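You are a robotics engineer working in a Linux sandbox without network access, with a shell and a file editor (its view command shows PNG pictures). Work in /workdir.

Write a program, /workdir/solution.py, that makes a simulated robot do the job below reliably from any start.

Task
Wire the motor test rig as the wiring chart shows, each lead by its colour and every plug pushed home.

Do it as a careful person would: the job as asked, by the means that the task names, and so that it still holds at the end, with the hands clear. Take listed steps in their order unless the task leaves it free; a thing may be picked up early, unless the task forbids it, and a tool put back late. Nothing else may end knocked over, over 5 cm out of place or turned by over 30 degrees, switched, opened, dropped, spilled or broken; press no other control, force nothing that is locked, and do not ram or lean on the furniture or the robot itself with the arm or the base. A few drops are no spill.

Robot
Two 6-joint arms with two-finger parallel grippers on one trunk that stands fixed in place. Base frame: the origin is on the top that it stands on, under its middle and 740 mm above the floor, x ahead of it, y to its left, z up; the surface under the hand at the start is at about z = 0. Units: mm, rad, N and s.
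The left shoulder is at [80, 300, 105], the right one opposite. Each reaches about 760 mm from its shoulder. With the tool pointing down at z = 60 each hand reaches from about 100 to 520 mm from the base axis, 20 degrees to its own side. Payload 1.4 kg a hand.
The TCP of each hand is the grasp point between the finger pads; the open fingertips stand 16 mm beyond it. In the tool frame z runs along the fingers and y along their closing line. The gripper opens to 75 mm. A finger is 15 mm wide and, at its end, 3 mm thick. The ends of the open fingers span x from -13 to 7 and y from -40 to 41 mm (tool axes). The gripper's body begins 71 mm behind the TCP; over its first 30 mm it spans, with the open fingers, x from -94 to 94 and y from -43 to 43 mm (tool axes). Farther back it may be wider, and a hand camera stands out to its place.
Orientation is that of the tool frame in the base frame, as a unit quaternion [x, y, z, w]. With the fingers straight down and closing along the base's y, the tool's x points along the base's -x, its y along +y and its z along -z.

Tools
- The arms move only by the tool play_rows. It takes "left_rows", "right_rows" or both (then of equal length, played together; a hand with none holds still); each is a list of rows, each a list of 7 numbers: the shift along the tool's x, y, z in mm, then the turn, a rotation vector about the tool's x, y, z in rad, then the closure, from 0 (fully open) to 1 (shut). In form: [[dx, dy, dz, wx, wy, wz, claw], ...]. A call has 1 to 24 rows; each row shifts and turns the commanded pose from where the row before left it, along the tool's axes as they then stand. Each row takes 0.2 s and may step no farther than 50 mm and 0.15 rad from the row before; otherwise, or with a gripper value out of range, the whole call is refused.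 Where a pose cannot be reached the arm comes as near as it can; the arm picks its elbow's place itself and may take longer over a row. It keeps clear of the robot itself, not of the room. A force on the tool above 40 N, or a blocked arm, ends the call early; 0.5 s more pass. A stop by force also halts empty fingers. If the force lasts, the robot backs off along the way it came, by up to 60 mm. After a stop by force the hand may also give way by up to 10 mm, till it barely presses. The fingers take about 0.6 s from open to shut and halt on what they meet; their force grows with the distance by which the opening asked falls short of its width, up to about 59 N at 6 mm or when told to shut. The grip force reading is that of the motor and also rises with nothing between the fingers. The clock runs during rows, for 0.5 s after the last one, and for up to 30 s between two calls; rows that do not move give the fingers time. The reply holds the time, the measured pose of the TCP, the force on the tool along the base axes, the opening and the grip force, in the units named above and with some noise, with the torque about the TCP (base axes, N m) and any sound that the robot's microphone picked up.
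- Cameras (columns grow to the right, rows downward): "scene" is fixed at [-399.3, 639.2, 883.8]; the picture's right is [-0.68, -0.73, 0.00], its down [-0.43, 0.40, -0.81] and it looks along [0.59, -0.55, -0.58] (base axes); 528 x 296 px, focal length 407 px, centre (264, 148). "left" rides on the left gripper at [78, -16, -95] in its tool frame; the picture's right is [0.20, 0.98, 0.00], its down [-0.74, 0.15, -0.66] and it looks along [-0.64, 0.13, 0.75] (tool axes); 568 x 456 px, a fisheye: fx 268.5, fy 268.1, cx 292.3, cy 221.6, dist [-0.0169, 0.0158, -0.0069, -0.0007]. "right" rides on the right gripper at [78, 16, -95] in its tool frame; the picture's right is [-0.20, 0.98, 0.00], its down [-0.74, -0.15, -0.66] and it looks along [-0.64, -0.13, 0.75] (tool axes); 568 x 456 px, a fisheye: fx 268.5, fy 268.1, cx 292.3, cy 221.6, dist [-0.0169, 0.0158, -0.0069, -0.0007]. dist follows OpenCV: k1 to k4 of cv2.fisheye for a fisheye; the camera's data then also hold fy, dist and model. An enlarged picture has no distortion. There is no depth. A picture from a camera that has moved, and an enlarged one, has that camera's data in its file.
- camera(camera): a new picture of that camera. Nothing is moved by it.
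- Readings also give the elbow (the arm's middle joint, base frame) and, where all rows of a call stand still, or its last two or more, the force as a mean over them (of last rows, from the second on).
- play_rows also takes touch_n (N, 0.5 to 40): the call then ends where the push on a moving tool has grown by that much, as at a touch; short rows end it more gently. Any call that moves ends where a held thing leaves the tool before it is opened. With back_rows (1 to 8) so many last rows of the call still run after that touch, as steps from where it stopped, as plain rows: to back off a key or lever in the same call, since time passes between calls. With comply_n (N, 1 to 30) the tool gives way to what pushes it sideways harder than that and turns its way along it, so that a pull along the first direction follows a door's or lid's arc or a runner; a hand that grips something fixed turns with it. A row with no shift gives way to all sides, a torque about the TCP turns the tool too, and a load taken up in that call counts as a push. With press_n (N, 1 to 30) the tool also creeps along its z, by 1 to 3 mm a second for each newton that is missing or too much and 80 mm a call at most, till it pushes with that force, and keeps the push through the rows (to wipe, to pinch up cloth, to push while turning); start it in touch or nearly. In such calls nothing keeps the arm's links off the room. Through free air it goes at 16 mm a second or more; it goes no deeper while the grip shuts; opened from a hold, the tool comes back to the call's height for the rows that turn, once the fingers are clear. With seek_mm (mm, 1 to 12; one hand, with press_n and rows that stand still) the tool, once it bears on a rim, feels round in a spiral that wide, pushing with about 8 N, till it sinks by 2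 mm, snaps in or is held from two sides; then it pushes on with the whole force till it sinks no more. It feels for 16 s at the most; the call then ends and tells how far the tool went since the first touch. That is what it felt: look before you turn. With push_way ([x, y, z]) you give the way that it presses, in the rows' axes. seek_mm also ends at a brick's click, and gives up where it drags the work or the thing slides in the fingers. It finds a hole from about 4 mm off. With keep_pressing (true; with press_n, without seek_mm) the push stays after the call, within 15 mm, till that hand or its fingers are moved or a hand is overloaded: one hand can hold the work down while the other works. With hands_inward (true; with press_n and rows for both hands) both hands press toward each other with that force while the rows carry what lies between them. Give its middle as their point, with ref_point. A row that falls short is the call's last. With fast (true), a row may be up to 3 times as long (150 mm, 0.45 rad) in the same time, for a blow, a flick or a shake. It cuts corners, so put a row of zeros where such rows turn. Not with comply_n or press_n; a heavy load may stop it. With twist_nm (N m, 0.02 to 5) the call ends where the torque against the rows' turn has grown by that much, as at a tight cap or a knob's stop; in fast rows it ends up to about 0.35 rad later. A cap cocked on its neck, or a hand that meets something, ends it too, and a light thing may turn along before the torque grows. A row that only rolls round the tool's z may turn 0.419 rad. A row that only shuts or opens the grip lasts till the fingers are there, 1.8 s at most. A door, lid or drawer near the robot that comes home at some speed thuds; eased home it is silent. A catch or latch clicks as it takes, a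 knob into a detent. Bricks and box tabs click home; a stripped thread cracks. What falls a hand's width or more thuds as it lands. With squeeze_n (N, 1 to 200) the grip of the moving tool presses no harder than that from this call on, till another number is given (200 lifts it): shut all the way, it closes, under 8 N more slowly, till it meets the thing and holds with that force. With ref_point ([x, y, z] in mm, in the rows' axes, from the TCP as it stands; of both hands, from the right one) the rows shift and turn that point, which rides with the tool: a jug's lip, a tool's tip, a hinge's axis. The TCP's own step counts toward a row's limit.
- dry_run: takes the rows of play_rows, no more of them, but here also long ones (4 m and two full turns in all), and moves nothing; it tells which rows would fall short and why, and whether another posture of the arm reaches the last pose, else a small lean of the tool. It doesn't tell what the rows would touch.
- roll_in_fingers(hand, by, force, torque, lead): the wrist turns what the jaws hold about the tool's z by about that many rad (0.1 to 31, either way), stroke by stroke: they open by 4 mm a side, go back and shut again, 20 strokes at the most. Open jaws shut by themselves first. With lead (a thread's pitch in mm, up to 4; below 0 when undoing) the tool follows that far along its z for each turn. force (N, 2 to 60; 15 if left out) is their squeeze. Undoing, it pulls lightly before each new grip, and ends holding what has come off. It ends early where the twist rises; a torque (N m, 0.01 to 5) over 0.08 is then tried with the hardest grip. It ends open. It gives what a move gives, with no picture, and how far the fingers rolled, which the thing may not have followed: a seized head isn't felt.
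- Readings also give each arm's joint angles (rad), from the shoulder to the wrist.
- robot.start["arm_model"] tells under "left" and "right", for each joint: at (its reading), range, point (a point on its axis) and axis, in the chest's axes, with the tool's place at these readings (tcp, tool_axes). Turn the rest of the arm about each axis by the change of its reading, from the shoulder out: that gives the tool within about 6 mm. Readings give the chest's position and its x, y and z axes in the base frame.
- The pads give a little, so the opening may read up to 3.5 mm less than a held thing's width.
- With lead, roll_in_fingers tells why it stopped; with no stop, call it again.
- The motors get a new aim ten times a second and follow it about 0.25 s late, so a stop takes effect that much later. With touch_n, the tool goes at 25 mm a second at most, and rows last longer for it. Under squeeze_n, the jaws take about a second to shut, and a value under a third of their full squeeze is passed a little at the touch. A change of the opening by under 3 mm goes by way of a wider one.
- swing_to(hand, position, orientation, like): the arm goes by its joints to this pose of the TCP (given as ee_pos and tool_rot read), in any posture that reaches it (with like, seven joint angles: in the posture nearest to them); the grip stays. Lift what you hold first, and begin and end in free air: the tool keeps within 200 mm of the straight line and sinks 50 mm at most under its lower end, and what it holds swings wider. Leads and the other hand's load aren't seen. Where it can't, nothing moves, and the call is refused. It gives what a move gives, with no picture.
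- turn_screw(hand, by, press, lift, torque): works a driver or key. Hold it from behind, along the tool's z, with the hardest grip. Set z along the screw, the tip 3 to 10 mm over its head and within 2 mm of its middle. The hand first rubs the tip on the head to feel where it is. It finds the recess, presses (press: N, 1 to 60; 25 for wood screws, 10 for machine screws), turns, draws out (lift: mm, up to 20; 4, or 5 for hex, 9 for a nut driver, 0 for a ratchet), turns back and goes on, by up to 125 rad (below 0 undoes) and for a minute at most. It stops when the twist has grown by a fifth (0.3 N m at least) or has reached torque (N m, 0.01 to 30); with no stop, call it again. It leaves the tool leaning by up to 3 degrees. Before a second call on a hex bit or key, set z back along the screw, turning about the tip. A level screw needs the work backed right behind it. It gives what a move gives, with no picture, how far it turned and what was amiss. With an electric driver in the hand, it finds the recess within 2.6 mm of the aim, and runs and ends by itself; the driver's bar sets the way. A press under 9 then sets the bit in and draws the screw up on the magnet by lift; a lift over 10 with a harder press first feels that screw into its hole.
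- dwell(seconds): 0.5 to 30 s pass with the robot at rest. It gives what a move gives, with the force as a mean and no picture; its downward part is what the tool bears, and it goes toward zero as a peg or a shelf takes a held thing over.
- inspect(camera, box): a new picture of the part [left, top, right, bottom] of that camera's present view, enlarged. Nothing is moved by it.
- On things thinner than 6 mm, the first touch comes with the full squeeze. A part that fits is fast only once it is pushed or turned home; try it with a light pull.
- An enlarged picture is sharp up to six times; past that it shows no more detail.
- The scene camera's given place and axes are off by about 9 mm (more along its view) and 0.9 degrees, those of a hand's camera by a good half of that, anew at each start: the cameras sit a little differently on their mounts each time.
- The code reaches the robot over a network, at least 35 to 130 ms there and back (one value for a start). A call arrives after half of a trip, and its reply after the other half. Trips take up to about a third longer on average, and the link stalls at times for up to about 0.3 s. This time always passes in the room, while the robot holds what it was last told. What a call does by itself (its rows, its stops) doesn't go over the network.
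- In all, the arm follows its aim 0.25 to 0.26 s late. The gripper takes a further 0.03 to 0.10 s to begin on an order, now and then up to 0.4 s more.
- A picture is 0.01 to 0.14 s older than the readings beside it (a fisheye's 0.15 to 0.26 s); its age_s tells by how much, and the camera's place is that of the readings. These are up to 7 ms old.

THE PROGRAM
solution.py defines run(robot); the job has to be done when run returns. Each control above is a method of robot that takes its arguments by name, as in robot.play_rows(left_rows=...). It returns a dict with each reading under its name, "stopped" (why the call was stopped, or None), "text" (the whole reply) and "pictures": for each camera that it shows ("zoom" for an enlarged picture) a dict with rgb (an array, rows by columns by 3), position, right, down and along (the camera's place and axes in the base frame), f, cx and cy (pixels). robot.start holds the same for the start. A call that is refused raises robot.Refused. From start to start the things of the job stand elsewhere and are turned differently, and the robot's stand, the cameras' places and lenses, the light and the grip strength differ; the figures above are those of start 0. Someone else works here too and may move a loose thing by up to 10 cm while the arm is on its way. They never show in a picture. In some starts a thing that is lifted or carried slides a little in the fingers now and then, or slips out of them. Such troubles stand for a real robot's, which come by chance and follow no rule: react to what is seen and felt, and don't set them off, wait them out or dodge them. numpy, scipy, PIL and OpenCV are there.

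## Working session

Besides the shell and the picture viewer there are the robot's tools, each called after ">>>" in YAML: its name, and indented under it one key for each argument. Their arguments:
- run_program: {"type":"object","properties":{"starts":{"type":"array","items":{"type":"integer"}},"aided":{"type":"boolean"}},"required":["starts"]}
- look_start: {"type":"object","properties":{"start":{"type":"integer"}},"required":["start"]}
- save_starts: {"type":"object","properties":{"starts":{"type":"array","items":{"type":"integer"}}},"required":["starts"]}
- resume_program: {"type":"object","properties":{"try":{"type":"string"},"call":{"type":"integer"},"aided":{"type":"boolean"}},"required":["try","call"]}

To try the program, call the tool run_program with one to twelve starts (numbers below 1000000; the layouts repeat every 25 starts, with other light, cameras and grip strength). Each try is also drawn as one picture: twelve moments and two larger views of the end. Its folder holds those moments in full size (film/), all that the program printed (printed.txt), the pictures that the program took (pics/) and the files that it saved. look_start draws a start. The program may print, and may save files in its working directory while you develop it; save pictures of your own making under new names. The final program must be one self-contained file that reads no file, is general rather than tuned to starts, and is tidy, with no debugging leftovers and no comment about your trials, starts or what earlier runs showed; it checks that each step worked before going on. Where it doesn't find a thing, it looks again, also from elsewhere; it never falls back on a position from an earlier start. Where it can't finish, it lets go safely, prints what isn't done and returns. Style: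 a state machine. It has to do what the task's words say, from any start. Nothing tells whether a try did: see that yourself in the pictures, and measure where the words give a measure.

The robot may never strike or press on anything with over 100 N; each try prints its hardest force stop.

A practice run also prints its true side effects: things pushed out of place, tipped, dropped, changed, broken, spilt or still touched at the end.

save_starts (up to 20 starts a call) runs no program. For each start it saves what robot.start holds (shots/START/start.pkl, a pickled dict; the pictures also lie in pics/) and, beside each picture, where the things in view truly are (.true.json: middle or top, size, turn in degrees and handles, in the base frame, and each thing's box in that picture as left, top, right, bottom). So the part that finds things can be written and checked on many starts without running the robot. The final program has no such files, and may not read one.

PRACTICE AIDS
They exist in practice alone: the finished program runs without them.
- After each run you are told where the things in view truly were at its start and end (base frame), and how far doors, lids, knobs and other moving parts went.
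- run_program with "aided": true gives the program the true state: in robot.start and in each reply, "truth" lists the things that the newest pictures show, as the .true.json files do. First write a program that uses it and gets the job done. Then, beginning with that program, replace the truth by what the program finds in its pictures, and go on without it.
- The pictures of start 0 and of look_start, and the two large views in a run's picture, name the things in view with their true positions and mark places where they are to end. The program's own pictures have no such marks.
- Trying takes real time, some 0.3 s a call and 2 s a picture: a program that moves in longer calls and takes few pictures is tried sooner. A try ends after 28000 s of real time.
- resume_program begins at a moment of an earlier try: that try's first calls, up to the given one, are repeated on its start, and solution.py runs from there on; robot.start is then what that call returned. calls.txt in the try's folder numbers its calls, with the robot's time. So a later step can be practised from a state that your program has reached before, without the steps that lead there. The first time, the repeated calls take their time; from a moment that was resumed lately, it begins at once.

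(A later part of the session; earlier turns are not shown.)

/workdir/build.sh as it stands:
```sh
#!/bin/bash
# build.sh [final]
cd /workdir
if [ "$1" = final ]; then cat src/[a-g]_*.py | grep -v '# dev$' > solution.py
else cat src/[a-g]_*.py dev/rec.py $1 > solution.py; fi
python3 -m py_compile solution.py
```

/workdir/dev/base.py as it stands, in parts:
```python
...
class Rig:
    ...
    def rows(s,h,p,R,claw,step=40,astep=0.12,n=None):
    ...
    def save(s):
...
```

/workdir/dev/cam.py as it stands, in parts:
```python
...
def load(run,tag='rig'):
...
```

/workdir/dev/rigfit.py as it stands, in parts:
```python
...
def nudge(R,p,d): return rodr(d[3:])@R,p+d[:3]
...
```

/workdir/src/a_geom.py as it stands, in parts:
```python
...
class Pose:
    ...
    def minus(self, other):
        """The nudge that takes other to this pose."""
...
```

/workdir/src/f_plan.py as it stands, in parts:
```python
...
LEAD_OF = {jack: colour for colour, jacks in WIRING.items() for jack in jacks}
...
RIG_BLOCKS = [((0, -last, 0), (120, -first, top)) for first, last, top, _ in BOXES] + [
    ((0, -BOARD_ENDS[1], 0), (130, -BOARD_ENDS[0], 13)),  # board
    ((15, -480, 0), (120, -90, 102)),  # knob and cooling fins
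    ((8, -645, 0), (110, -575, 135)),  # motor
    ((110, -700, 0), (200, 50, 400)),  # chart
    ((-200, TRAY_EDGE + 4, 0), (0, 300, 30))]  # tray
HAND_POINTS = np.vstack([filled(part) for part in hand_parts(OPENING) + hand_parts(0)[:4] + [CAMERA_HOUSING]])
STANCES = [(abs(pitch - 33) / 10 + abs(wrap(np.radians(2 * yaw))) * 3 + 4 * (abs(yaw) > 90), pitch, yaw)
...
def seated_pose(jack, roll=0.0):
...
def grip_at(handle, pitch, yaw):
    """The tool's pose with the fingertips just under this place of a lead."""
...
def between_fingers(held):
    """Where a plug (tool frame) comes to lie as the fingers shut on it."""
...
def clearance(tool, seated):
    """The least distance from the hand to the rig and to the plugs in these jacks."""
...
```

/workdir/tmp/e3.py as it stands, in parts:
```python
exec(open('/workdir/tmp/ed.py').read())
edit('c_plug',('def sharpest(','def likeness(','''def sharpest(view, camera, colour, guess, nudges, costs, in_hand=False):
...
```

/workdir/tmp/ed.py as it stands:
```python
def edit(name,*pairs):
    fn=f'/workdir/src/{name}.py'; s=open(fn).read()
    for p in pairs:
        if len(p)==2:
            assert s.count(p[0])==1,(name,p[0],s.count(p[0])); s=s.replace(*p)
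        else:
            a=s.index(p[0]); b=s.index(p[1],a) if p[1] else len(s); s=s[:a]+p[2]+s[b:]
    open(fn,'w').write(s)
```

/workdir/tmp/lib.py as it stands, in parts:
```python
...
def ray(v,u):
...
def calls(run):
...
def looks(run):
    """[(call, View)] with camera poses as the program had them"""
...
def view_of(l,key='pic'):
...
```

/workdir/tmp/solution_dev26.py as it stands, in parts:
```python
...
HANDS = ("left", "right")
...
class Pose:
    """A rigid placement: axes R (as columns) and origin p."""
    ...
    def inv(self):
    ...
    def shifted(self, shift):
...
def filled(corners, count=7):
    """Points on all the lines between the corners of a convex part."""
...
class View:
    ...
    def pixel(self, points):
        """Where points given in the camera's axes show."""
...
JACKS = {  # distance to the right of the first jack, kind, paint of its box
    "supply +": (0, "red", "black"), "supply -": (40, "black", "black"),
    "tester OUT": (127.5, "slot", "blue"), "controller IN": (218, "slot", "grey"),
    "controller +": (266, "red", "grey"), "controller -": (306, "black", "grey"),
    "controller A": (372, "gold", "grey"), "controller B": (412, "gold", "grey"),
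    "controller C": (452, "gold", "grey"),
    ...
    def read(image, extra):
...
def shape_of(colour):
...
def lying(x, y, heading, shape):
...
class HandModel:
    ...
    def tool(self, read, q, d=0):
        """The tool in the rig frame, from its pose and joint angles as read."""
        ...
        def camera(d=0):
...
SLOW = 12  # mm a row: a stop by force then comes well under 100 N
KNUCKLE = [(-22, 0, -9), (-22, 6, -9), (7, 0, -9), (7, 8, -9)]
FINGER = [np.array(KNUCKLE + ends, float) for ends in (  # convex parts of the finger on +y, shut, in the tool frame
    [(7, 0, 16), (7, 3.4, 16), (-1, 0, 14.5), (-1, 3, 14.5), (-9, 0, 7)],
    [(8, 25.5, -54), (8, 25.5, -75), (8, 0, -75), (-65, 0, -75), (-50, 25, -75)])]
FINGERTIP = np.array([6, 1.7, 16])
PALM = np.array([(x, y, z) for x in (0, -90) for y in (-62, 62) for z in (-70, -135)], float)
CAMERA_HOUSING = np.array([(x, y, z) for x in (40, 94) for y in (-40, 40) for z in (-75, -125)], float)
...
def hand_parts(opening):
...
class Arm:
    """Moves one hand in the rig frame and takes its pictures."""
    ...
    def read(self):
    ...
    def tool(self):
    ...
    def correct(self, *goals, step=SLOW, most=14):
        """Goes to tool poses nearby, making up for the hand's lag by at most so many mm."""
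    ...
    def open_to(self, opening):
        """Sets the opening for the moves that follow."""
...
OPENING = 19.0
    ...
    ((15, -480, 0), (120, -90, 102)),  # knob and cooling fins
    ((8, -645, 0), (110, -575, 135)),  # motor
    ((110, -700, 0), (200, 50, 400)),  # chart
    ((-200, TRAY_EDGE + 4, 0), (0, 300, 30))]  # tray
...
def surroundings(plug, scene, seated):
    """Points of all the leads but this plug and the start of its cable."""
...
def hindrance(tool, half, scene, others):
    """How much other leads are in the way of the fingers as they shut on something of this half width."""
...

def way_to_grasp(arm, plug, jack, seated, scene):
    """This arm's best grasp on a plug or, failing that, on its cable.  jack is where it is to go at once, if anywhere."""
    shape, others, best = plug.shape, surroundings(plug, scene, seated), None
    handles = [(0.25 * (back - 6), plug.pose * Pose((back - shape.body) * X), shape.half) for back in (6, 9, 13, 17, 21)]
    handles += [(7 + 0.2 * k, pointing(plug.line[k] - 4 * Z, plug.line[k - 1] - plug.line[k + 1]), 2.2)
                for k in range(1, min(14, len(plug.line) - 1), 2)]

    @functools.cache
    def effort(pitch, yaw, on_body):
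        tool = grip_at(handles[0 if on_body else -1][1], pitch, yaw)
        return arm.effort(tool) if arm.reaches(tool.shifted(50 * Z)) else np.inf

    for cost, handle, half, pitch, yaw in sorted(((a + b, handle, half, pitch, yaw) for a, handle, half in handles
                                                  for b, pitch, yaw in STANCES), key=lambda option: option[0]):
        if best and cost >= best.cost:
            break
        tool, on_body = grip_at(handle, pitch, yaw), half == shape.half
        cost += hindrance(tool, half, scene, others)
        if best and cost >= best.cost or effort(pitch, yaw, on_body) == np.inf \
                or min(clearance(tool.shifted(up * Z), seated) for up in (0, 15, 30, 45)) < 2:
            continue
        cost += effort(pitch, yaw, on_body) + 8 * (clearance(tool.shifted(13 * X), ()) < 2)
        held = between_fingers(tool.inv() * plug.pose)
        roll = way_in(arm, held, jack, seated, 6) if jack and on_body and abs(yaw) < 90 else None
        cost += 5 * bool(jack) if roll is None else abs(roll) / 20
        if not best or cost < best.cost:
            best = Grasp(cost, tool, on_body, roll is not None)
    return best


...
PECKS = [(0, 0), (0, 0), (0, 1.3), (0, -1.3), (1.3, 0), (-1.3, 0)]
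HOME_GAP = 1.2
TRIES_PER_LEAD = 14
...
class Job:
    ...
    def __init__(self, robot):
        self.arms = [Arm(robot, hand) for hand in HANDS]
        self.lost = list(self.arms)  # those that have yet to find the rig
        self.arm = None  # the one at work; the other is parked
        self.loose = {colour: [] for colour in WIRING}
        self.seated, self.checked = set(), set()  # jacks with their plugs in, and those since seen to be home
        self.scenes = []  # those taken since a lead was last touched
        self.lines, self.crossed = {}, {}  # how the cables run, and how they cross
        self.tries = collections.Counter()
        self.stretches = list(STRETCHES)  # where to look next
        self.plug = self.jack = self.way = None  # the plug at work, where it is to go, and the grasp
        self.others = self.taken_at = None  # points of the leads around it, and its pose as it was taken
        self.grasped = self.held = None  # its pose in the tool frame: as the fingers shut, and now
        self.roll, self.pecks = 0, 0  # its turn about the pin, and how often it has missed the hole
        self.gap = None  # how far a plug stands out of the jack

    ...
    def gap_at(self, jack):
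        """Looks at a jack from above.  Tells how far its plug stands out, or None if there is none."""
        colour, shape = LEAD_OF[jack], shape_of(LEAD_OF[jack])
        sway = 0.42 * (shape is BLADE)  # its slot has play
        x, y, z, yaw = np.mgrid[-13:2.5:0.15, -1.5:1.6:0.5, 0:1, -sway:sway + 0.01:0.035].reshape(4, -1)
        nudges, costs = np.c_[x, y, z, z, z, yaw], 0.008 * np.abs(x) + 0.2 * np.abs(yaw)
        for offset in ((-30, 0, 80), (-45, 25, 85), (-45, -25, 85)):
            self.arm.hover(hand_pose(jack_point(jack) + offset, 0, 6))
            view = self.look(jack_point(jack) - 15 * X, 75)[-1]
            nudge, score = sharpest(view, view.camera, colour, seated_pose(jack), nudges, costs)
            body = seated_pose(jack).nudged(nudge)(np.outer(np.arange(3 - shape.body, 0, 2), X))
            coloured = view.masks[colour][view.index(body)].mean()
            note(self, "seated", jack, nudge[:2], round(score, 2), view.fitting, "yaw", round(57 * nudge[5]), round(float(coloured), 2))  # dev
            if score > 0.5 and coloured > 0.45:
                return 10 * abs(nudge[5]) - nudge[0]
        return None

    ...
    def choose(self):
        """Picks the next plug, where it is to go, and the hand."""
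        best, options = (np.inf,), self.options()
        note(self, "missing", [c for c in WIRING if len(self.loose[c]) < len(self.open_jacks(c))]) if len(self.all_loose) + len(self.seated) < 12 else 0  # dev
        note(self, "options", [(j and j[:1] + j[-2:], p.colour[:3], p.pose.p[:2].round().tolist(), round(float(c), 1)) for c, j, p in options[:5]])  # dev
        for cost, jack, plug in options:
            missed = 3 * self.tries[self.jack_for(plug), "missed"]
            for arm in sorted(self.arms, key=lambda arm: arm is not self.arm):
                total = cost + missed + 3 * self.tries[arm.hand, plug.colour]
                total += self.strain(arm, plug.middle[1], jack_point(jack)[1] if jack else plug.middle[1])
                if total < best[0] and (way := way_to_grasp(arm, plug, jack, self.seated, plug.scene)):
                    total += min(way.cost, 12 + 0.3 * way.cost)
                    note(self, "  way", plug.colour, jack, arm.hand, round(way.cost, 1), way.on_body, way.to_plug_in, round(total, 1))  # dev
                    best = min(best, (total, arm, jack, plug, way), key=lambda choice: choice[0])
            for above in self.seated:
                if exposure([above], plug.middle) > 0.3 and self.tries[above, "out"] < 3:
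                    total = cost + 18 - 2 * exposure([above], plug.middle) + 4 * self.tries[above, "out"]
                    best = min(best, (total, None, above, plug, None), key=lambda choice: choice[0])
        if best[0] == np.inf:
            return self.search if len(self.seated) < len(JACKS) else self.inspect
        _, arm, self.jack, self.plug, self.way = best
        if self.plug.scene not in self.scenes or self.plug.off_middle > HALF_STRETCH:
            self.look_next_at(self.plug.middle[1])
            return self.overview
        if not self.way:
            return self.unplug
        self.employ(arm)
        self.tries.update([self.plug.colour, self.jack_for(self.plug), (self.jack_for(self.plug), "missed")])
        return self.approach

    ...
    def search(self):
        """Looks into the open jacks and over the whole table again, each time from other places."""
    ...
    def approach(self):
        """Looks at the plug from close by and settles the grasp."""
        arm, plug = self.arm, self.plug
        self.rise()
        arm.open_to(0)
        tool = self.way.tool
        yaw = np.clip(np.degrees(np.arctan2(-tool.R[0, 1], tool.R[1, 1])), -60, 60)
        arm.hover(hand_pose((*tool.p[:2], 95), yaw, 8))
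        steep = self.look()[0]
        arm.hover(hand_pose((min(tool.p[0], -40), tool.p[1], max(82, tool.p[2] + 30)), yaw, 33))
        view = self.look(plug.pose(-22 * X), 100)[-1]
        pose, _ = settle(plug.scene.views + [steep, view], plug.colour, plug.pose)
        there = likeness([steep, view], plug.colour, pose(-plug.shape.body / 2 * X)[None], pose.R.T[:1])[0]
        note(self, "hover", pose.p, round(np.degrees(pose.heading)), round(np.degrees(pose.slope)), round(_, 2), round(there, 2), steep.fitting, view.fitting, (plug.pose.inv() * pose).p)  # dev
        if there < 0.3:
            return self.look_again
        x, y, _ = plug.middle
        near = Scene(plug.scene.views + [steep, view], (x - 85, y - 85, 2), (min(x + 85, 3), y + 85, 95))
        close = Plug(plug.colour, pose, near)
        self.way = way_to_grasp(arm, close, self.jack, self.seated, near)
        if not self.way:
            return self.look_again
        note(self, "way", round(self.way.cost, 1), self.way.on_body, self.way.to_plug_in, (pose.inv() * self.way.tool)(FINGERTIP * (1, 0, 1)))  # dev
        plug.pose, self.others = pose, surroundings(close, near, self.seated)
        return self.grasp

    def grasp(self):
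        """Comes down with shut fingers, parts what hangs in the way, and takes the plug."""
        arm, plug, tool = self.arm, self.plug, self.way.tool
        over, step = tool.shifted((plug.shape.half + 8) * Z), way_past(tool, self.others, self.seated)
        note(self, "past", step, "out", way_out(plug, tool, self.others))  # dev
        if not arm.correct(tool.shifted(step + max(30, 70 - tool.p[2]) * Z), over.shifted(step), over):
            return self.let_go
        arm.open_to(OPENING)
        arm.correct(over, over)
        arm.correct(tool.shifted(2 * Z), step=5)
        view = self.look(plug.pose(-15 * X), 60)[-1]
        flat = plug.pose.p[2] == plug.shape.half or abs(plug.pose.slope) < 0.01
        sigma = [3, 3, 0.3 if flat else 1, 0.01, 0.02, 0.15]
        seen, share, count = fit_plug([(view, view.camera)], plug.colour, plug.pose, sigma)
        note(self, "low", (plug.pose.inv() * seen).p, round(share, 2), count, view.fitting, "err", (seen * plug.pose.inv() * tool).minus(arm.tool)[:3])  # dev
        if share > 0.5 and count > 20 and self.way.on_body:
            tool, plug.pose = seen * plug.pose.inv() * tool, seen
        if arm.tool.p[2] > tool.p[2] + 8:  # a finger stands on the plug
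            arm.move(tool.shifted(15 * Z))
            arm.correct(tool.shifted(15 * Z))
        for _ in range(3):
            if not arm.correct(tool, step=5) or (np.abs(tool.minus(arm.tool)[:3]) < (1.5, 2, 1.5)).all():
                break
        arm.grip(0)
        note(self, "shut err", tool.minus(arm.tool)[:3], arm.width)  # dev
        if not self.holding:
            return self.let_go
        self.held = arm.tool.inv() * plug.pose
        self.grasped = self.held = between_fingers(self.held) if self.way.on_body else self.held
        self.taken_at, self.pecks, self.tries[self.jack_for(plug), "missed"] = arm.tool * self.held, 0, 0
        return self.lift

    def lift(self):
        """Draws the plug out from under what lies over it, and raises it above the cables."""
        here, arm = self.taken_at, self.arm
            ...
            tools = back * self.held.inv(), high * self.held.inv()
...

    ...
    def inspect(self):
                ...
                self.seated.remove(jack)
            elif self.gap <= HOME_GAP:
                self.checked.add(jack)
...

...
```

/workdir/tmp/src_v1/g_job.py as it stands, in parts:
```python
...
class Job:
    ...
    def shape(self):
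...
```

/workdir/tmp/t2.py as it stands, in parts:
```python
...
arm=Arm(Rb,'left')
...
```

```bash
cd /workdir; python3 - <<'E'
exec(open('/workdir/tmp/ed.py').read())
edit('e_arm',('''KNUCKLE = [(-22, 0, -9), (-22, 6, -9), (7, 0, -9), (7, 8, -9)]
FINGER = [np.array(KNUCKLE + ends, float) for ends in (  # convex parts of the finger on +y, shut, in the tool frame
    [(7, 0, 16), (7, 3.4, 16), (-1, 0, 14.5), (-1, 3, 14.5), (-9, 0, 7)],
    [(8, 25.5, -54), (8, 25.5, -75), (8, 0, -75), (-65, 0, -75), (-50, 25, -75)])]
''','''FINGER_SECTIONS = [  # of the finger on +y, shut, in the tool frame: from its tip to where it flares out at its root
    [(7, 0, 16), (7, 3.4, 16), (-1, 0, 14.5), (-1, 3, 14.5), (-9, 0, 7)],
    [(7, 0, -9), (7, 8, -9), (-22, 0, -9), (-22, 6, -9)],
    [(8, 0, -39), (8, 19.7, -39), (-50, 0, -39), (-50, 19, -39)],
    [(x, y, z) for x in (8, -92) for y in (0, 25.5) for z in (-53, -75)]]
FINGER = [np.array(lower + upper, float) for lower, upper in itertools.pairwise(FINGER_SECTIONS)]  # convex parts
'''))
edit('f_plan',('hand_parts(0)[:4]','hand_parts(0)[:-1]'))
E
python3 --version; grep -n "FINGER\b\|KNUCKLE\|hand_parts" src/*.py | cut -c1-150; python3 tmp/t2.py | cut -c1-200 | head -6; python3 tmp/t1.py | cut -c1-120
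cat > tmp/t5.py <<'E'
exec(open('/workdir/tmp/lib.py').read()); exec(open('/workdir/src/f_plan.py').read())
import glob,re
print(len(HAND_POINTS)); rows=[]
for d in sorted(glob.glob('runs/02[01]_start*')):
    run=d[5:]
    if run=='021_start78': continue
    st,C=calls(run); L=looks(run)
    class Rb: start=st
    arms={h[0]:Arm(Rb,h) for h in HANDS}
    for l in open(d+'/notes.txt'):
        m=re.match(r'(\d+) \d+s (.) (shut err|pushed) (.*)',l)
        if not m: continue
        n=int(m[1]); arm=arms[m[2]]; arm.model.state=[l for l in L if l['n']<=n and l['hand']==arm.hand][-1]['state']; arm.reply=C[n-1][2]; t=arm.tool; R=t.R
        c=min(clearance(t.shifted(u*Z),()) for u in ((0,15,30,45) if m[3]=='shut err' else (0,)))
        rows.append((round(c,1),run,n,m[3],t.p.round().tolist(),round(np.degrees(np.arctan2(-R[0,1],R[1,1]))),round(np.degrees(np.arccos(-R[2,2]))),m[4][:24]))
rows.sort(); print(len(rows))
for k in ('shut err','pushed'):
    for r in [r for r in rows if r[3]==k][:12]: print(*r)
E
python3 tmp/t5.py
```

```text
Python 3.13.15
src/e_arm.py:12:FINGER = [np.array(lower + upper, float) for lower, upper in itertools.pairwise(FINGER_SECTIONS)]  # convex parts
src/e_arm.py:22:def hand_parts(opening):
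src/e_arm.py:23:    return [(part + opening / 2 * Y) * (1, side, 1) for part in FINGER for side in (-1, 1)] + [PALM]
src/e_arm.py:211:        hand = [seat(part) for part in hand_parts(self.width)]
src/f_plan.py:22:HAND_POINTS = np.vstack([filled(part) for part in hand_parts(OPENING) + hand_parts(0)[:-1] + [CAMERA_HOUSING]])
445 [-34.29 -47.93  33.91] yaw 33 pitch 33 [-18.7   0.3  19.4] [-0.22 -2.04 -0.35] 18.2 (np.float64(-0.3), 4, array([  0. , -62. ,  92.5]), array([-50.1 , -27.37, -39.35])) corner [-44.01 -39.11 -43.9
451 [-36.32 -47.24  22.67] yaw 35 pitch 34 [-23.6   1.3  25.1] [-0.61 -2.84 -0.19] 16.7 (np.float64(-4.3), 4, array([  0. , -58. ,  92.5]), array([-58.98, -25.85, -46.52])) corner [-50.8  -40.58 -52.8
763 [-33.62 -45.19  33.44] yaw 33 pitch 33 [-16.7   0.4  21.4] [-0.51 -2.07 -0.23] 17.9 (np.float64(-0.8), 4, array([  0. , -60. ,  92.5]), array([-50.08, -27.18, -39.89])) corner [-43.21 -40.56 -45.3
767 [-37.78 -43.86  33.24] yaw 34 pitch 31 [-16.5   3.7  13.7] [-0.42 -1.73 -0.05] 17.9 (np.float64(-0.7), 4, array([  0. , -58. ,  92.5]), array([-52.08, -27.9 , -40.6 ])) corner [-44.17 -42.86 -46.7
768 [-36.36 -45.71  32.23] yaw 34 pitch 32 [-16.3   3.2  19.1] [-0.59 -1.97  0.03] 17.5 (np.float64(-1.2), 4, array([  0. , -59. ,  92.5]), array([-51.81, -27.46, -41.14])) corner [-44.2  -41.56 -46.8
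965 [-33.48 -46.04  33.07] yaw 33 pitch 33 [-16.4   1.5  19.6] [-0.52 -2.01 -0.15] 17.9 (np.float64(-1.0), 4, array([  0. , -61. ,  92.5]), array([-49.95, -27.52, -40.31])) corner [-43.43 -40.03 -45.4
444 [-26.88 -57.42  33.66] yaw 32 pitch 33 clear 0.0 [-40.67 -22.17 -29.  ] [  0.72 -66.62  79.92] 0 [-6.8, -5.5, 10.6] 
445 [-34.23 -47.86  33.63] yaw 33 pitch 33 clear 0.0 [-50.  -28.5 -39. ] [  0.76 -62.83  91.81] 0 [-18.7, 0.3, 19.4] [-0
446 [-38.7  -44.85  28.96] yaw 33 pitch 33 clear 0.0 [-57.   -29.58 -41.33] [  1.91 -59.74  91.9 ] 0 [-8.0, 2.9, 2.0] [-
449 [-38.09 -48.22  29.54] yaw 34 pitch 32 clear 0.6 [-57.   -29.58 -41.33] [  2.4  -60.77  93.07] 0 [-10.6, 2.9, 2.4] [
450 [-38.54 -48.95  29.98] yaw 34 pitch 32 clear 0.5 [-57.   -29.58 -41.33] [  2.73 -61.25  93.04] 0 [-11.0, 3.0, 7.7] [
451 [-36.32 -47.24  22.67] yaw 35 pitch 34 clear 0.0 [-57.   -25.33 -41.33] [  0.52 -56.64  87.12] 0 [-23.6, 1.3, 25.1] 
452 [-39.89 -42.97  24.42] yaw 36 pitch 34 clear 0.0 [-57.   -29.58 -41.33] [  0.08 -56.87  87.99] 0 [-2.3, -1.1, 5.8] [
453 [-37.58 -45.4   22.88] yaw 35 pitch 34 clear 0.0 [-57.   -29.58 -41.33] [  2.25 -58.85  86.63] 0 [-2.3, 0.5, 0.3] [0
4032
646
0.6 020_start62 156 shut err [-36.0, -194.0, 17.0] 26 33 [-0.39  0.46  0.25] 9.9 
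1.4 020_start61 351 shut err [-33.0, -97.0, 18.0] 14 33 [ 0.12 -0.51 -0.3 ] 9.8 
1.6 021_start75 306 shut err [-34.0, -120.0, 18.0] 19 34 [ 0.66 -0.02 -0.51] 9.9 
2.3 020_start71 245 shut err [-34.0, -499.0, 18.0] -22 33 [-0.85  0.27 -0.56] 9.9 
3.8 021_start80 674 shut err [-40.0, -187.0, 19.0] 29 33 [-0.27 -0.52  0.45] 10.4
4.3 020_start61 313 shut err [-43.0, -37.0, 17.0] 10 33 [-0.67 -0.06  0.1 ] 9.8 
4.7 021_start81 339 shut err [-36.0, -401.0, 18.0] 15 34 [-0.02 -0.12 -0.55] 9.8 
5.1 020_start71 550 shut err [-34.0, -469.0, 17.0] 14 33 [ 0.49 -0.73  0.09] 9.9 
5.2 020_start69 463 shut err [-34.0, -56.0, 17.0] 16 39 [ 2.72 -1.28 -0.35] 9.9 
5.6 021_start81 565 shut err [-35.0, -448.0, 18.0] 8 33 [ 0.31  0.09 -0.44] 9.8 
5.8 020_start67 197 shut err [-45.0, -608.0, 18.0] -20 40 [-0.53 -0.08 -0.45] 9.9 
5.8 021_start80 546 shut err [-44.0, -94.0, 17.0] 34 33 [ 0.23 -0.34  0.63] 10.8
0.0 020_start61 77 pushed [-18.0, -650.0, 60.0] 0 35 [-5.98 -0.33 -1.35 -0.53
0.0 020_start61 153 pushed [-19.0, -611.0, 60.0] 0 34 [-4.85  0.63 -1.87  0.2 
0.0 020_start61 744 pushed [-19.0, -571.0, 58.0] 0 35 [-4.26  0.92 -1.42  0.34
0.0 020_start62 288 pushed [-20.0, -570.0, 58.0] 0 34 [-4.35  0.43 -1.61 -0.01
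0.0 020_start62 328 pushed [-20.0, -610.0, 59.0] 0 35 [-3.96  0.1  -1.13  0.18
0.0 020_start62 568 pushed [-12.0, -650.0, 58.0] 1 37 [-10.42   0.14  -0.38   
0.0 020_start63 114 pushed [-18.0, -612.0, 60.0] 0 36 [-5.16  1.62 -2.19 -0.21
0.0 020_start63 155 pushed [-18.0, -650.0, 60.0] 0 35 [-4.94 -0.06 -1.09  0.34
0.0 020_start63 570 pushed [-18.0, -572.0, 60.0] 0 35 [-6.09  2.24 -2.2   0.02
0.0 020_start64 83 pushed [-18.0, -610.0, 60.0] 1 36 [-5.    0.09 -1.83 -0.45
0.0 020_start64 168 pushed [-18.0, -650.0, 59.0] 1 34 [-5.12 -0.38 -1.8  -0.2 
0.0 020_start64 380 pushed [-19.0, -570.0, 59.0] 0 34 [-4.32  0.22 -1.33 -0.01
```

```bash
cd /workdir; grep "seated" runs/01[789]_start*/notes.txt runs/02[01]_start*/notes.txt | python3 -c "
import sys,re
R=[]
for l in sys.stdin:
    m=re.search(r'runs/(.*?)/notes.txt:(\d+) .* seated (.*?) \[\s*(\S+)\s+(\S+)\s*\] (\S+) (\S+) yaw (\S+) (\S+)',l)
    if m: R.append((m[1],m[2],m[3],-float(m[4]),float(m[6]),float(m[9]),int(m[8])))
print(len(R))
for r in R:
    if r[4]<0.64 or r[5]<0.9 or r[3]>0.62 and r[2] not in ('tester OUT','controller IN'): print(*r)
"; grep -h " low " runs/02[01]_start*/notes.txt | grep -o "err.*" | tr -d '[]' | awk '$4<-7' | wc -l;  grep " low " runs/02[01]_start*/notes.txt | tr -d '[]' | awk '$NF<-7' | cut -c1-120 | grep -v start78
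```

```text
1236
018_start12 667 motor 2 -0.35 0.57 1.0 0
018_start12 710 controller C -0.35 0.54 1.0 0
018_start12 889 motor 2 -0.5 0.55 1.0 0
018_start12 895 controller C 0.4 0.54 1.0 0
018_start13 79 motor 2 -0.35 0.57 1.0 0
018_start13 116 controller C -0.2 0.54 1.0 0
018_start13 595 motor 2 -0.5 0.57 1.0 0
018_start13 601 controller C -0.65 0.55 1.0 0
018_start14 86 motor 2 -0.8 0.54 1.0 0
018_start14 124 controller C -0.35 0.52 1.0 0
018_start14 368 controller - -0.8 0.75 0.85 0
018_start14 582 motor 2 -0.05 0.52 1.0 0
018_start14 588 controller C -0.2 0.52 1.0 0
018_start15 517 controller A 1.75 0.73 1.0 0
018_start15 600 controller C 0.25 0.55 1.0 0
018_start15 640 motor 2 -0.65 0.54 1.0 0
018_start15 646 motor 2 -0.65 0.55 1.0 0
018_start15 652 controller C -0.2 0.52 1.0 0
018_start15 658 controller A 1.45 0.77 1.0 0
018_start16 550 motor 2 -0.65 0.57 1.0 0
018_start16 815 controller C -0.65 0.55 1.0 0
018_start16 860 motor 2 -0.2 0.57 1.0 0
018_start16 866 controller C -0.5 0.55 1.0 0
018_start17 300 motor 2 -0.65 0.55 1.0 0
018_start17 615 controller C -0.65 0.57 1.0 0
018_start17 621 motor 2 -0.5 0.54 1.0 0
018_start17 627 controller C -0.95 0.56 1.0 0
018_start18 577 motor 2 -0.2 0.55 1.0 0
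018_start18 614 controller C -0.5 0.53 1.0 0
018_start18 620 motor 2 -0.35 0.54 1.0 0
018_start18 626 controller C -0.65 0.53 1.0 0
018_start19 138 motor 2 -0.8 0.56 1.0 0
018_start19 556 controller C -0.65 0.54 1.0 0
018_start19 719 motor 2 -0.2 0.57 1.0 0
018_start19 725 controller C -0.5 0.53 1.0 0
018_start20 79 motor 2 -0.5 0.58 1.0 0
018_start20 516 controller C 0.55 0.53 1.0 0
018_start20 560 motor 2 -0.35 0.58 1.0 0
018_start20 566 controller C -0.2 0.53 1.0 0
018_start21 227 motor 2 -0.65 0.58 1.0 0
018_start21 270 controller C -0.2 0.54 1.0 0
018_start21 285 motor 2 -0.65 0.57 1.0 0
018_start21 383 motor 2 -0.8 0.56 1.0 0
018_start21 755 controller C -0.05 0.55 1.0 0
018_start21 761 motor 2 -0.65 0.56 1.0 0
018_start22 290 motor 2 -0.65 0.57 1.0 0
018_start22 559 controller C -0.05 0.56 1.0 0
018_start22 565 motor 2 -0.5 0.57 1.0 0
018_start22 571 controller C -0.2 0.56 1.0 0
018_start23 471 motor 2 -0.2 0.57 1.0 0
018_start23 609 controller C -0.65 0.56 1.0 0
018_start23 615 motor 2 -0.2 0.58 1.0 0
018_start23 621 controller C -0.65 0.55 1.0 0
019_start50 685 motor 1 0.7 0.73 1.0 0
019_start52 507 motor 3 0.1 0.56 1.0 0
019_start52 547 controller B 5.65 0.57 1.0 0
019_start52 586 controller C 1.6 0.75 1.0 0
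019_start52 651 controller A 0.4 0.54 1.0 0
019_start52 654 controller B 6.55 0.76 1.0 0
019_start52 672 motor 3 0.4 0.54 1.0 0
019_start52 681 controller C 1.15 0.76 1.0 0
019_start52 687 controller A 1.3 0.54 1.0 0
019_start52 704 motor 3 0.4 0.51 1.0 0
019_start52 713 controller C 1.45 0.77 1.0 0
019_start52 730 motor 3 0.55 0.52 1.0 0
019_start52 745 controller A -0.05 0.63 1.0 0
019_start55 691 controller - -0.8 0.81 0.87 0
019_start56 880 controller B -2.45 0.24 0.0 0
019_start56 883 controller B 2.5 0.29 0.0 0
019_start56 886 controller B 3.25 0.22 0.0 0
019_start56 970 controller B -2.45 0.24 0.0 0
019_start56 973 controller B 2.35 0.28 0.0 0
019_start56 976 controller B 3.4 0.23 0.0 0
019_start57 482 controller A 1.0 0.74 1.0 0
019_start60 627 controller - 0.1 0.78 0.58 0
019_start60 630 controller + -0.05 0.54 1.0 0
020_start63 642 controller A -0.35 0.63 1.0 0
020_start66 571 controller C 1.0 0.7 1.0 0
020_start69 671 controller A 0.7 0.73 1.0 0
021_start76 492 supply + 1.0 0.75 1.0 0
021_start76 678 supply + 1.0 0.76 1.0 0
021_start78 268 controller + 4.9 0.62 1.0 0
021_start78 1227 supply - -2.45 0.4 0.55 0
021_start78 1230 supply - -0.65 0.42 0.59 0
021_start78 1233 supply - -2.45 0.44 0.51 0
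021_start78 1268 supply - -2.45 0.55 0.43 0
021_start78 1271 supply - 6.4 0.43 0.63 0
021_start78 1274 supply - -2.45 0.39 0.51 0
021_start78 1305 supply - -2.45 0.46 0.49 0
021_start78 1308 supply - -0.5 0.42 0.57 0
021_start78 1311 supply - 3.25 0.38 0.51 0
021_start78 1346 supply - -2.45 0.48 0.38 0
021_start78 1349 supply - -1.1 0.44 0.65 0
021_start78 1352 supply - -2.45 0.43 0.5 0
021_start78 1387 supply - -2.45 0.55 0.47 0
13
```

```bash
cd /workdir; cat > tmp/t6.py <<'E'
exec(open('/workdir/tmp/lib.py').read()); exec(open('/workdir/src/f_plan.py').read())
L=looks('021_start73')+looks('021_start76'); ims=[]
for target,want in (((40,-610,110),(-150,-610,200)),((40,-610,110),(-150,-430,200)),((40,-610,110),(-130,-690,110)),((40,-400,95),(-150,-560,200))):
    l=min((l for l in L if l['pic'] is l['wide']),key=lambda l:np.linalg.norm(l['camera'].p-want)); v=view_of(l,'wide'); print(l['n'],l['camera'].p)
    S=4; im=cv2.resize(np.clip((v.rgb/255.)**0.7*255,0,255).astype(np.uint8),None,fx=S,fy=S,interpolation=cv2.INTER_CUBIC)
    for lo,hi in RIG_BLOCKS[5:7]:
        c=np.array(list(itertools.product(*zip(lo,hi))),float)
        for a,b in itertools.combinations(c,2):
            if (a!=b).sum()==1: cv2.polylines(im,[((v.pixel(v.camera.inv()(np.linspace(a,b,20)))+.5)*S).astype(np.int32)],False,(255,0,0),1)
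    u=(v.pixel(v.camera.inv()(np.array(target,float)))*S).astype(int); x0=int(np.clip(u[0]-350,0,im.shape[1]-700)); y0=int(np.clip(u[1]-300,0,im.shape[0]-600)); ims.append(im[y0:y0+600,x0:x0+700])
Image.fromarray(np.vstack([np.hstack(ims[:2]),np.hstack(ims[2:])])).save('tmp/a.png')
E
python3 tmp/t6.py; python3 - <<'E'
import json,glob
for f in glob.glob('/workdir/shots/0/*scene*.true.json')+glob.glob('/workdir/shots/0/pics/*scene*.true.json'):
    print([ (t.get('name'),t.get('size')) for t in json.load(open(f)) if 'plug' not in t.get('name') and 'lead' not in t.get('name')] if isinstance(json.load(open(f)),list) else str(json.load(open(f)))[:600])
E
```

```text
51 [-133.36 -590.97  176.44]
411 [-141.18 -463.89  192.34]
51 [-133.36 -590.97  176.44]
369 [-133.51 -525.73  191.97]
{'time_s': 0.0, 'things': [{'name': 'red lead', 'centre': [291.0, 144.0, 4.0], 'corners': [[374.0, 88.0, 6.0], [393.0, 144.0, 6.0], [223.0, 186.0, 5.0], [212.0, 144.0, 7.0]], 'top_z': 7.0, 'box': [227, 202, 249, 246]}, {'name': 'red plug', 'centre': [415.0, 137.0, 6.0], 'size': [11.0, 11.0, 50.0], 'yaw': -107.0, 'tilt': 90, 'foot_top_z': [0.0, 11.0]}, {'name': 'red plug', 'centre': [396.0, 80.0, 6.0], 'size': [11.0, 11.0, 50.0], 'yaw': -109.0, 'tilt': 90, 'foot_top_z': [0.0, 11.0]}, {'name': 'black lead', 'centre': [224.0, 207.0, 3.0], 'corners': [[159.0, 163.0, 2.0], [320.0, 208.0, 7.0], [313
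```

View /workdir/tmp/a.png

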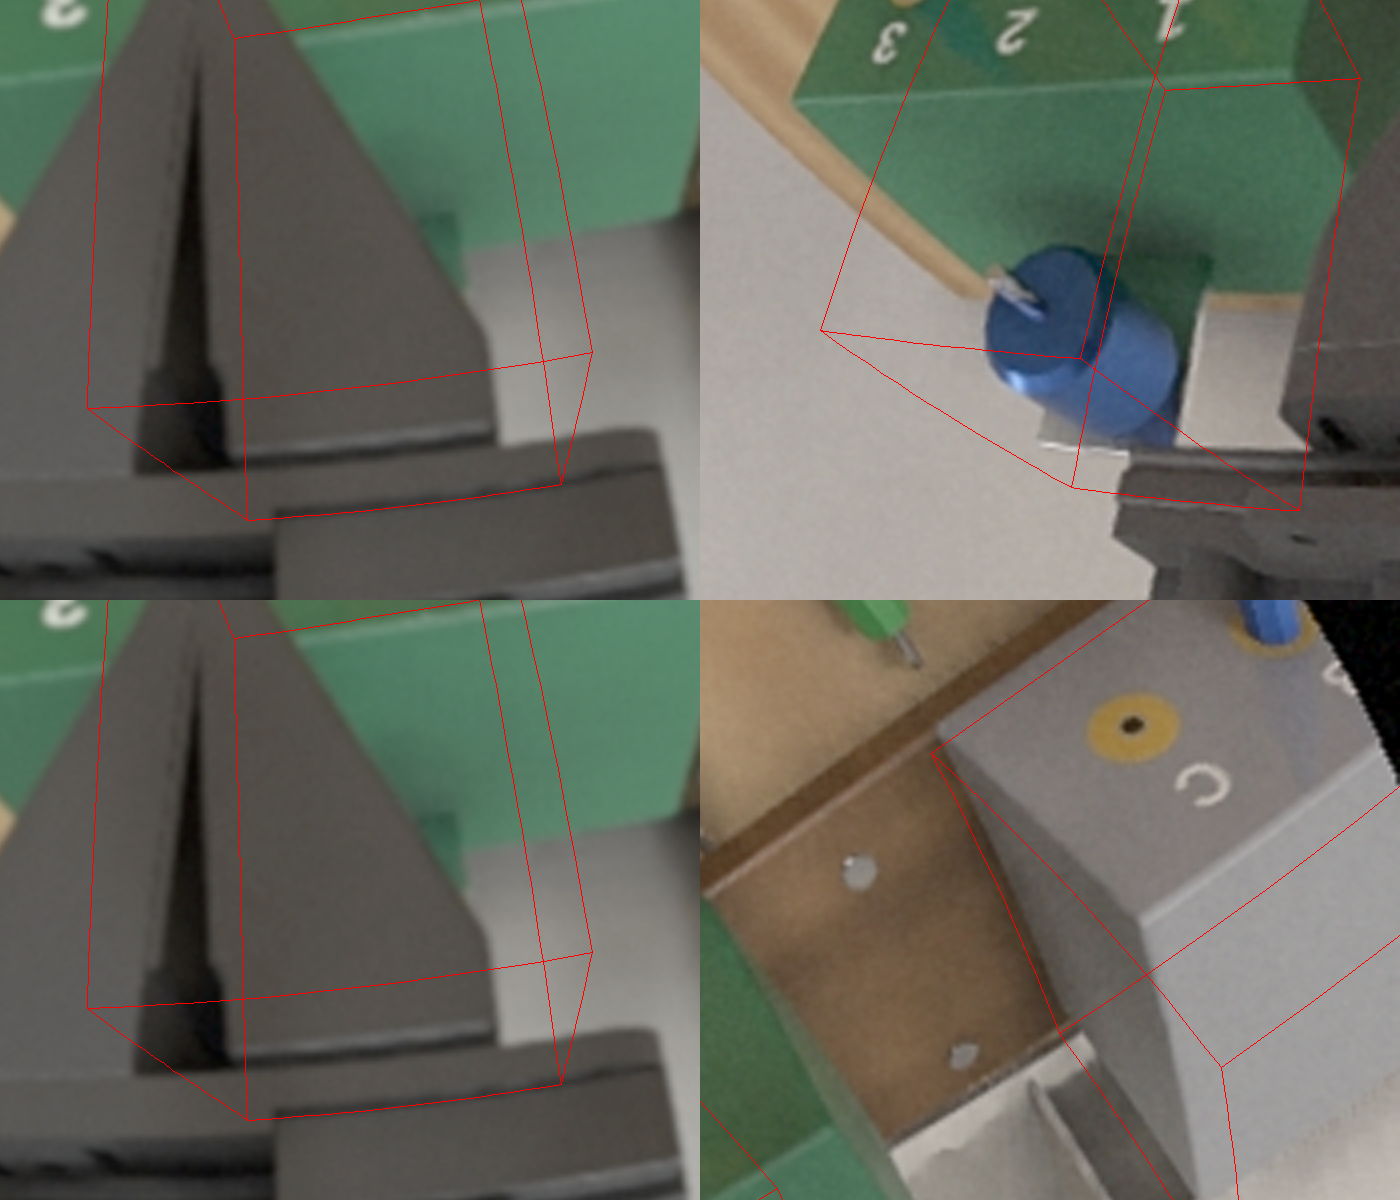

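```bash
cd /workdir; cat > tmp/t7.py <<'E'
exec(open('/workdir/tmp/lib.py').read())
l=[l for l in looks('021_start73')+looks('021_start76') if l['n']==411 and abs(l['camera'].p[1]+463.89)<.1][0]; v=view_of(l,'wide'); S=4
u=(v.pixel(v.camera.inv()(np.array((40,-610,110.))))*S).astype(int); x0=int(np.clip(u[0]-350,0,568*4-700)); y0=int(np.clip(u[1]-300,0,456*4-600))
for name,px,y in (('tip',(292,270),-610),('front centre',(343,318),-610),('front top',(335,392),-610),('front bottom',(355,247),-610),('bracket top l',(342,445),-632),('bracket top r',(478,452),-588),('bracket foot r',(512,258),-588)):
    d=v.camera.R@ray(v,(np.array(px)+(x0,y0))/S-.5); print(name,v.camera.p+d*(y-v.camera.p[1])/d[1])
E
python3 tmp/t7.py
```

```text
tip [  17.67 -610.    113.71]
front centre [  37.98 -610.    114.72]
front top [  41.27 -610.    130.76]
front bottom [  35.66 -610.     98.45]
bracket top l [  76.02 -632.    132.85]
bracket top r [  68.48 -588.    133.08]
bracket foot r [  67.96 -588.     83.79]
```

```bash
cd /workdir; python3 - <<'E'
exec(open('/workdir/tmp/ed.py').read())
edit('f_plan',('''    ((8, -645, 0), (110, -575, 135)),  # motor
''','''    ((15, -615, 0), (40, -605, 119)), ((35, -635, 0), (110, -585, 135)),  # motor and its shaft
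'''),
('''def way_to_grasp(arm, plug, jack, seated, scene):
    """This arm's best grasp on a plug or, failing that, on its cable.  jack is where it is to go at once, if anywhere."""
    shape, others, best = plug.shape, surroundings(plug, scene, seated), None
''','''def distrust(tool, failed):
    """What speaks against a grasp that is like those with these tool poses, which have failed."""
    offsets = [np.linalg.norm(tool.minus(other).reshape(2, 3), axis=1) for other in failed]
    return sum(4 * np.exp(-(shift / 18) ** 2) * (1 + (angle < 0.15)) for shift, angle in offsets)


def way_to_grasp(arm, plug, jack, seated, scene, failed):
    """This arm's best grasp on a plug or, failing that, on its cable.  jack is where it is to go at once, if anywhere."""
    shape, others, best = plug.shape, surroundings(plug, scene, seated), None
    room = 2 + min(6, 3 * sum(np.linalg.norm(tool.p - plug.middle) < 40 for tool in failed))
'''),
('cost += hindrance(tool, half, scene, others)\n','cost += hindrance(tool, half, scene, others) + distrust(tool, failed)\n'),
('for up in (0, 15, 30, 45)) < 2:','for up in (0, 15, 30, 45)) < room:'))
edit('g_job',
('HOME_GAP = 1.2','HOME_GAP = 0.75'),
('''        self.tries = collections.Counter()
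''','''        self.tries = collections.Counter()
        self.failed = []  # the tool poses of grasps that have failed
'''),
('way_to_grasp(arm, plug, jack, self.seated, plug.scene)','way_to_grasp(arm, plug, jack, self.seated, plug.scene, self.failed)'),
('way_to_grasp(arm, close, self.jack, self.seated, near)','way_to_grasp(arm, close, self.jack, self.seated, near, self.failed)'),
('''            if score > 0.5 and coloured > 0.45:
                return 10 * abs(nudge[5]) - nudge[0]
''','''            if score > 0.5 and score + coloured > 1.25:
                return 10 * abs(nudge[5]) - nudge[0] - sway
'''),
('elif self.gap <= HOME_GAP:','elif self.gap <= HOME_GAP + 0.3 * self.tries[jack, "again"]:'),
('''        if not arm.correct(tool.shifted(step + max(30, 70 - tool.p[2]) * Z), over.shifted(step), over):
            return self.let_go
        arm.open_to(OPENING)
        arm.correct(over, over)
        arm.correct(tool.shifted(2 * Z), step=5)
        view''','''        if not arm.correct(tool.shifted(step + max(30, 70 - tool.p[2]) * Z), over.shifted(step), over):
            return self.give_up_grasp
        arm.open_to(OPENING)
        for goals, pace in (((over, over), SLOW), ((tool.shifted(2 * Z),), 5)):
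            arm.correct(*goals, step=pace)
            if arm.reply["stopped"]:
                return self.give_up_grasp
        view'''),
('  # a finger stands on the plug','  # something holds the hand up'),
('''        if not self.holding:
            return self.let_go
        self.held = arm.tool.inv() * plug.pose''','''        if not self.holding:
            return self.give_up_grasp
        self.held = arm.tool.inv() * plug.pose'''),
('''    def lift(self):''','''    def give_up_grasp(self):
        """Sees to it that the next grasp is a different one."""
        self.failed.append(self.way.tool)
        return self.let_go

    def lift(self):'''),
)
E
python3 tmp/t5.py | tail -13; grep -n "class Pose" -A48 src/a_geom.py
```

```text
5.8 021_start82 101 shut err [-41.0, -455.0, 17.0] 18 33 [ 0.46 -0.46  0.25] 9.9 
0.0 020_start62 568 pushed [-12.0, -650.0, 58.0] 1 37 [-10.42   0.14  -0.38   
0.0 020_start67 433 pushed [-15.0, 0.0, 61.0] 0 33 [-6.44 -0.43 -1.17 -0.4 
0.4 021_start76 398 pushed [-13.0, -306.0, 59.0] 0 35 [-7.23  0.35 -1.7  -0.01
0.5 020_start65 379 pushed [-15.0, -305.0, 59.0] 0 31 [-4.15 -0.8  -0.83 -0.37
0.5 020_start65 506 pushed [-13.0, -610.0, 60.0] 0 36 [-8.4  -0.06 -1.85  0.09
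0.8 020_start67 473 pushed [-15.0, -39.0, 60.0] 0 34 [-7.2  -0.7  -2.18  0.18
0.8 021_start77 236 pushed [-16.0, -42.0, 58.0] -1 35 [-5.61  2.34 -0.75  0.44
0.9 021_start76 486 pushed [-18.0, 2.0, 60.0] 0 31 [-4.37 -1.6  -2.37 -0.2 
1.0 020_start71 346 pushed [-12.0, -650.0, 59.0] 0 39 [-4.66 -0.1  -1.64 -0.22
1.2 020_start72 476 pushed [-17.0, -40.0, 61.0] 0 33 [-7.1   0.31 -2.54 -0.34
1.4 021_start75 430 pushed [-15.0, -372.0, 59.0] -1 35 [-5.42  0.04 -1.32  0.1 
1.4 021_start81 310 pushed [-13.0, -305.0, 58.0] 1 39 [-3.86 -0.77 -1.53 -0.1 
41:class Pose:
42-    """A rigid placement: axes R (as columns) and origin p."""
43-
44-    def __init__(self, p=(0, 0, 0), R=None):
45-        self.p = np.array(p, float)
46-        self.R = np.eye(3) if R is None else R
47-
48-    def __mul__(self, other):
49-        return Pose(self.p + self.R @ other.p, self.R @ other.R)
50-
51-    def __call__(self, points):
52-        return np.asarray(points, float) @ self.R.T + self.p
53-
54-    def inv(self):
55-        return Pose(-self.p @ self.R, self.R.T)
56-
57-    def shifted(self, shift):
58-        return Pose(self.p + shift, self.R)
59-
60-    def nudged(self, d):
61-        """Shifted by d[:3] and turned about its own origin by d[3:], both in the outer axes."""
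62-        return Pose(self.p + d[:3], turn(d[3:]) @ self.R)
63-
64-    def minus(self, other):
65-        """The nudge that takes other to this pose."""
66-        return np.r_[self.p - other.p, turn_vector(self.R @ other.R.T)]
67-
68-    @property
69-    def heading(self):
70-        return np.arctan2(self.R[1, 0], self.R[0, 0])
71-
72-    @property
73-    def slope(self):
74-        return np.arcsin(np.clip(self.R[2, 0], -1, 1))
75-
76-
77-def pointing(p, direction):
78-    """A pose with its x along direction and its y level."""
79-    along = unit(direction)
80-    across = unit(np.cross(Z, along))
81-    return Pose(p, np.transpose([along, across, np.cross(along, across)]))
82-
83-
84-def hand_pose(p, yaw=0.0, pitch=25.0):
85-    """Tool pose with the fingers down, leaning forward by pitch and heading along yaw (degrees)."""
86-    return Pose(p, turn(np.radians(yaw) * Z) @ turn(np.radians(180 - pitch) * Y))
87-
88-
89-def filled(corners, count=7):
```

```bash
cd /workdir; cat > tmp/t8.py <<'E'
exec(open('/workdir/tmp/lib.py').read()); exec(open('/workdir/src/f_plan.py').read())
import sys
NEW=HAND_POINTS
K=[(-22, 0, -9), (-22, 6, -9), (7, 0, -9), (7, 8, -9)]
FINGER=[np.array(K+e,float) for e in ([(7, 0, 16), (7, 3.4, 16), (-1, 0, 14.5), (-1, 3, 14.5), (-9, 0, 7)],[(8, 25.5, -54), (8, 25.5, -75), (8, 0, -75), (-65, 0, -75), (-50, 25, -75)])]
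OLD=np.vstack([filled(part) for part in hand_parts(OPENING) + hand_parts(0)[:4] + [CAMERA_HOUSING]])
for jack in ('supply -','controller A','motor 2','tester OUT'):
  sh=shape_of(LEAD_OF[jack])
  for pitch in (22,28,33,39):
    o=[]
    for back in (6,9,13,17):
        pl=lying(-100,-100,0,sh); tool=grip_at(pl*Pose((back-sh.body)*X),pitch,0); held=between_fingers(tool.inv()*pl)
        for HAND_POINTS in (OLD,NEW): o.append(round(float(clearance(seated_pose(jack)*held.inv(),())),1))
    print(jack,pitch,o)
t=time.time(); [clearance(tool,JACKS) for _ in range(100)]; print((time.time()-t)*10,'ms',len(NEW),len(np.unique(NEW.round(1),axis=0)))
E
python3 tmp/t8.py
```

```text
supply - 22 [0.7, 0.0, 0.0, 0.0, 0.0, 0.0, 0.0, 0.0]
supply - 28 [5.7, 3.3, 2.7, 0.3, 0.0, 0.0, 0.0, 0.0]
supply - 33 [9.9, 7.6, 6.9, 4.6, 2.9, 0.6, 0.0, 0.0]
supply - 39 [13.8, 12.8, 10.8, 9.8, 6.8, 5.8, 2.8, 1.8]
controller A 22 [3.2, 0.8, 0.2, 0.0, 0.0, 0.0, 0.0, 0.0]
controller A 28 [6.8, 5.1, 3.8, 2.1, 0.0, 0.0, 0.0, 0.0]
controller A 33 [9.9, 8.9, 6.9, 6.0, 2.9, 2.5, 0.0, 0.0]
controller A 39 [13.8, 13.6, 10.8, 10.6, 6.8, 6.8, 2.8, 2.8]
motor 2 22 [3.2, 0.0, 0.2, 0.0, 0.0, 0.0, 0.0, 0.0]
motor 2 28 [6.8, 5.1, 3.8, 2.1, 0.0, 0.0, 0.0, 0.0]
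motor 2 33 [9.9, 8.9, 6.9, 6.0, 2.9, 2.5, 0.0, 0.0]
motor 2 39 [13.8, 13.6, 10.8, 10.6, 6.8, 6.8, 2.8, 2.8]
tester OUT 22 [2.1, 0.0, 0.0, 0.0, 0.0, 0.0, 0.0, 0.0]
tester OUT 28 [5.7, 4.0, 2.7, 1.1, 0.0, 0.0, 0.0, 0.0]
tester OUT 33 [8.8, 7.8, 5.8, 5.0, 1.8, 1.8, 0.0, 0.0]
tester OUT 39 [12.7, 12.5, 9.7, 9.6, 5.7, 5.7, 1.7, 1.7]
6.5483832359313965 ms 4032 2488
```

```bash
cd /workdir; python3 - <<'E'
exec(open('/workdir/tmp/ed.py').read())
edit('f_plan',('HAND_POINTS = np.vstack([filled(part) for part in hand_parts(OPENING) + hand_parts(0)[:-1] + [CAMERA_HOUSING]])',
'HAND_PARTS = hand_parts(OPENING) + hand_parts(0) + [CAMERA_HOUSING]\nHAND_POINTS = np.unique(np.vstack([filled(part) for part in HAND_PARTS]).round(1), axis=0)'))
E
cat tmp/pl.py | head -30; grep -n "STATE choose" runs/021_start78/notes.txt | sed -n 8,12p; ./build.sh; python3 -c "import solution"; cp -r src old/src_v27
```

```text
exec(open('/workdir/tmp/lib.py').read())
exec(open('/workdir/src/f_plan.py').read()); exec(open('/workdir/src/g_job.py').read())
V=os.environ.get('V')
def note(job,*a):
    if a[0] in('options','crossed') or V: print('  ',*a)
class Rb: pass
for arg in sys.argv[1:]:
    run,n=arg.split(':'); n=int(n); run=run if '_' in run else '015_start'+run
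    st,C=calls(run); rb=Rb(); rb.start=st; J=Job(rb); L=looks(run)
    for arm in J.arms: arm.model.state=[l for l in L if l['hand']==arm.hand and l['n']<max(n,45)][-1]['state']; arm.steer=lambda *a,**k:True; arm.fly=arm.steer
    N=[l.split() for l in open(f'runs/{run}/notes.txt')]; N=[w for w in N if len(w)>4 and w[0].isdigit()]
    O=[w for w in N if w[3]=='over']
    if n==0: O=O[:3]
    else: O=[w for w in O if int(w[0])<=n][-1:]
    J.seated={' '.join(w[6:8]) for w in N if w[3:5]==['STATE','release'] and int(w[0])<n}
    J.arm=J.arms[O[-1][2]=='r']; print(arg); t=time.time()
    for o in O:
        yc=float(o[4]); vs=[view_of(l) for l in [l for l in L if l['n']<=int(o[0])][-3:]]
        sc=Scene(vs,(-345,yc-300,2),(3,yc+300,95)); J.scenes.append(sc); J.note_plugs(sc)
    J.note_cables(); t=time.time()
    print('  ',' '.join(f"{p.colour[:3]}({p.pose.p[0]:.0f},{p.pose.p[1]:.0f})" for p in J.plugs_by_jack().values()))
    s=J.choose().__name__; print('  =>',s,J.plug.colour,J.jack,J.plug.pose.p.round(),J.way and (round(J.way.cost,1),J.way.on_body,J.way.to_plug_in),J.free_spots(J.plug)[0][1].p[:2] if not J.jack else '',f'{time.time()-t:.1f}s')
    plan=J.plan(); leads=plan.leads; seq=[]
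    while leads:
        c,j=min((float(STUCK*exposure(plan.taken(leads),g)+plan.after(j,leads)),j) for j,g in plan.grips.items() if LEAD_OF[j] in leads); leads=leads-{LEAD_OF[j]}; seq.append(f"{j[0]+j[-2:]} {c-plan.rest(leads):.1f}")
    print('   order',seq)
213:233 317s l STATE choose red supply + 
252:274 368s l STATE choose red controller + 
291:319 424s l STATE choose red supply + 
376:429 558s r STATE choose black controller - 
390:438 574s l STATE choose black supply - 
```

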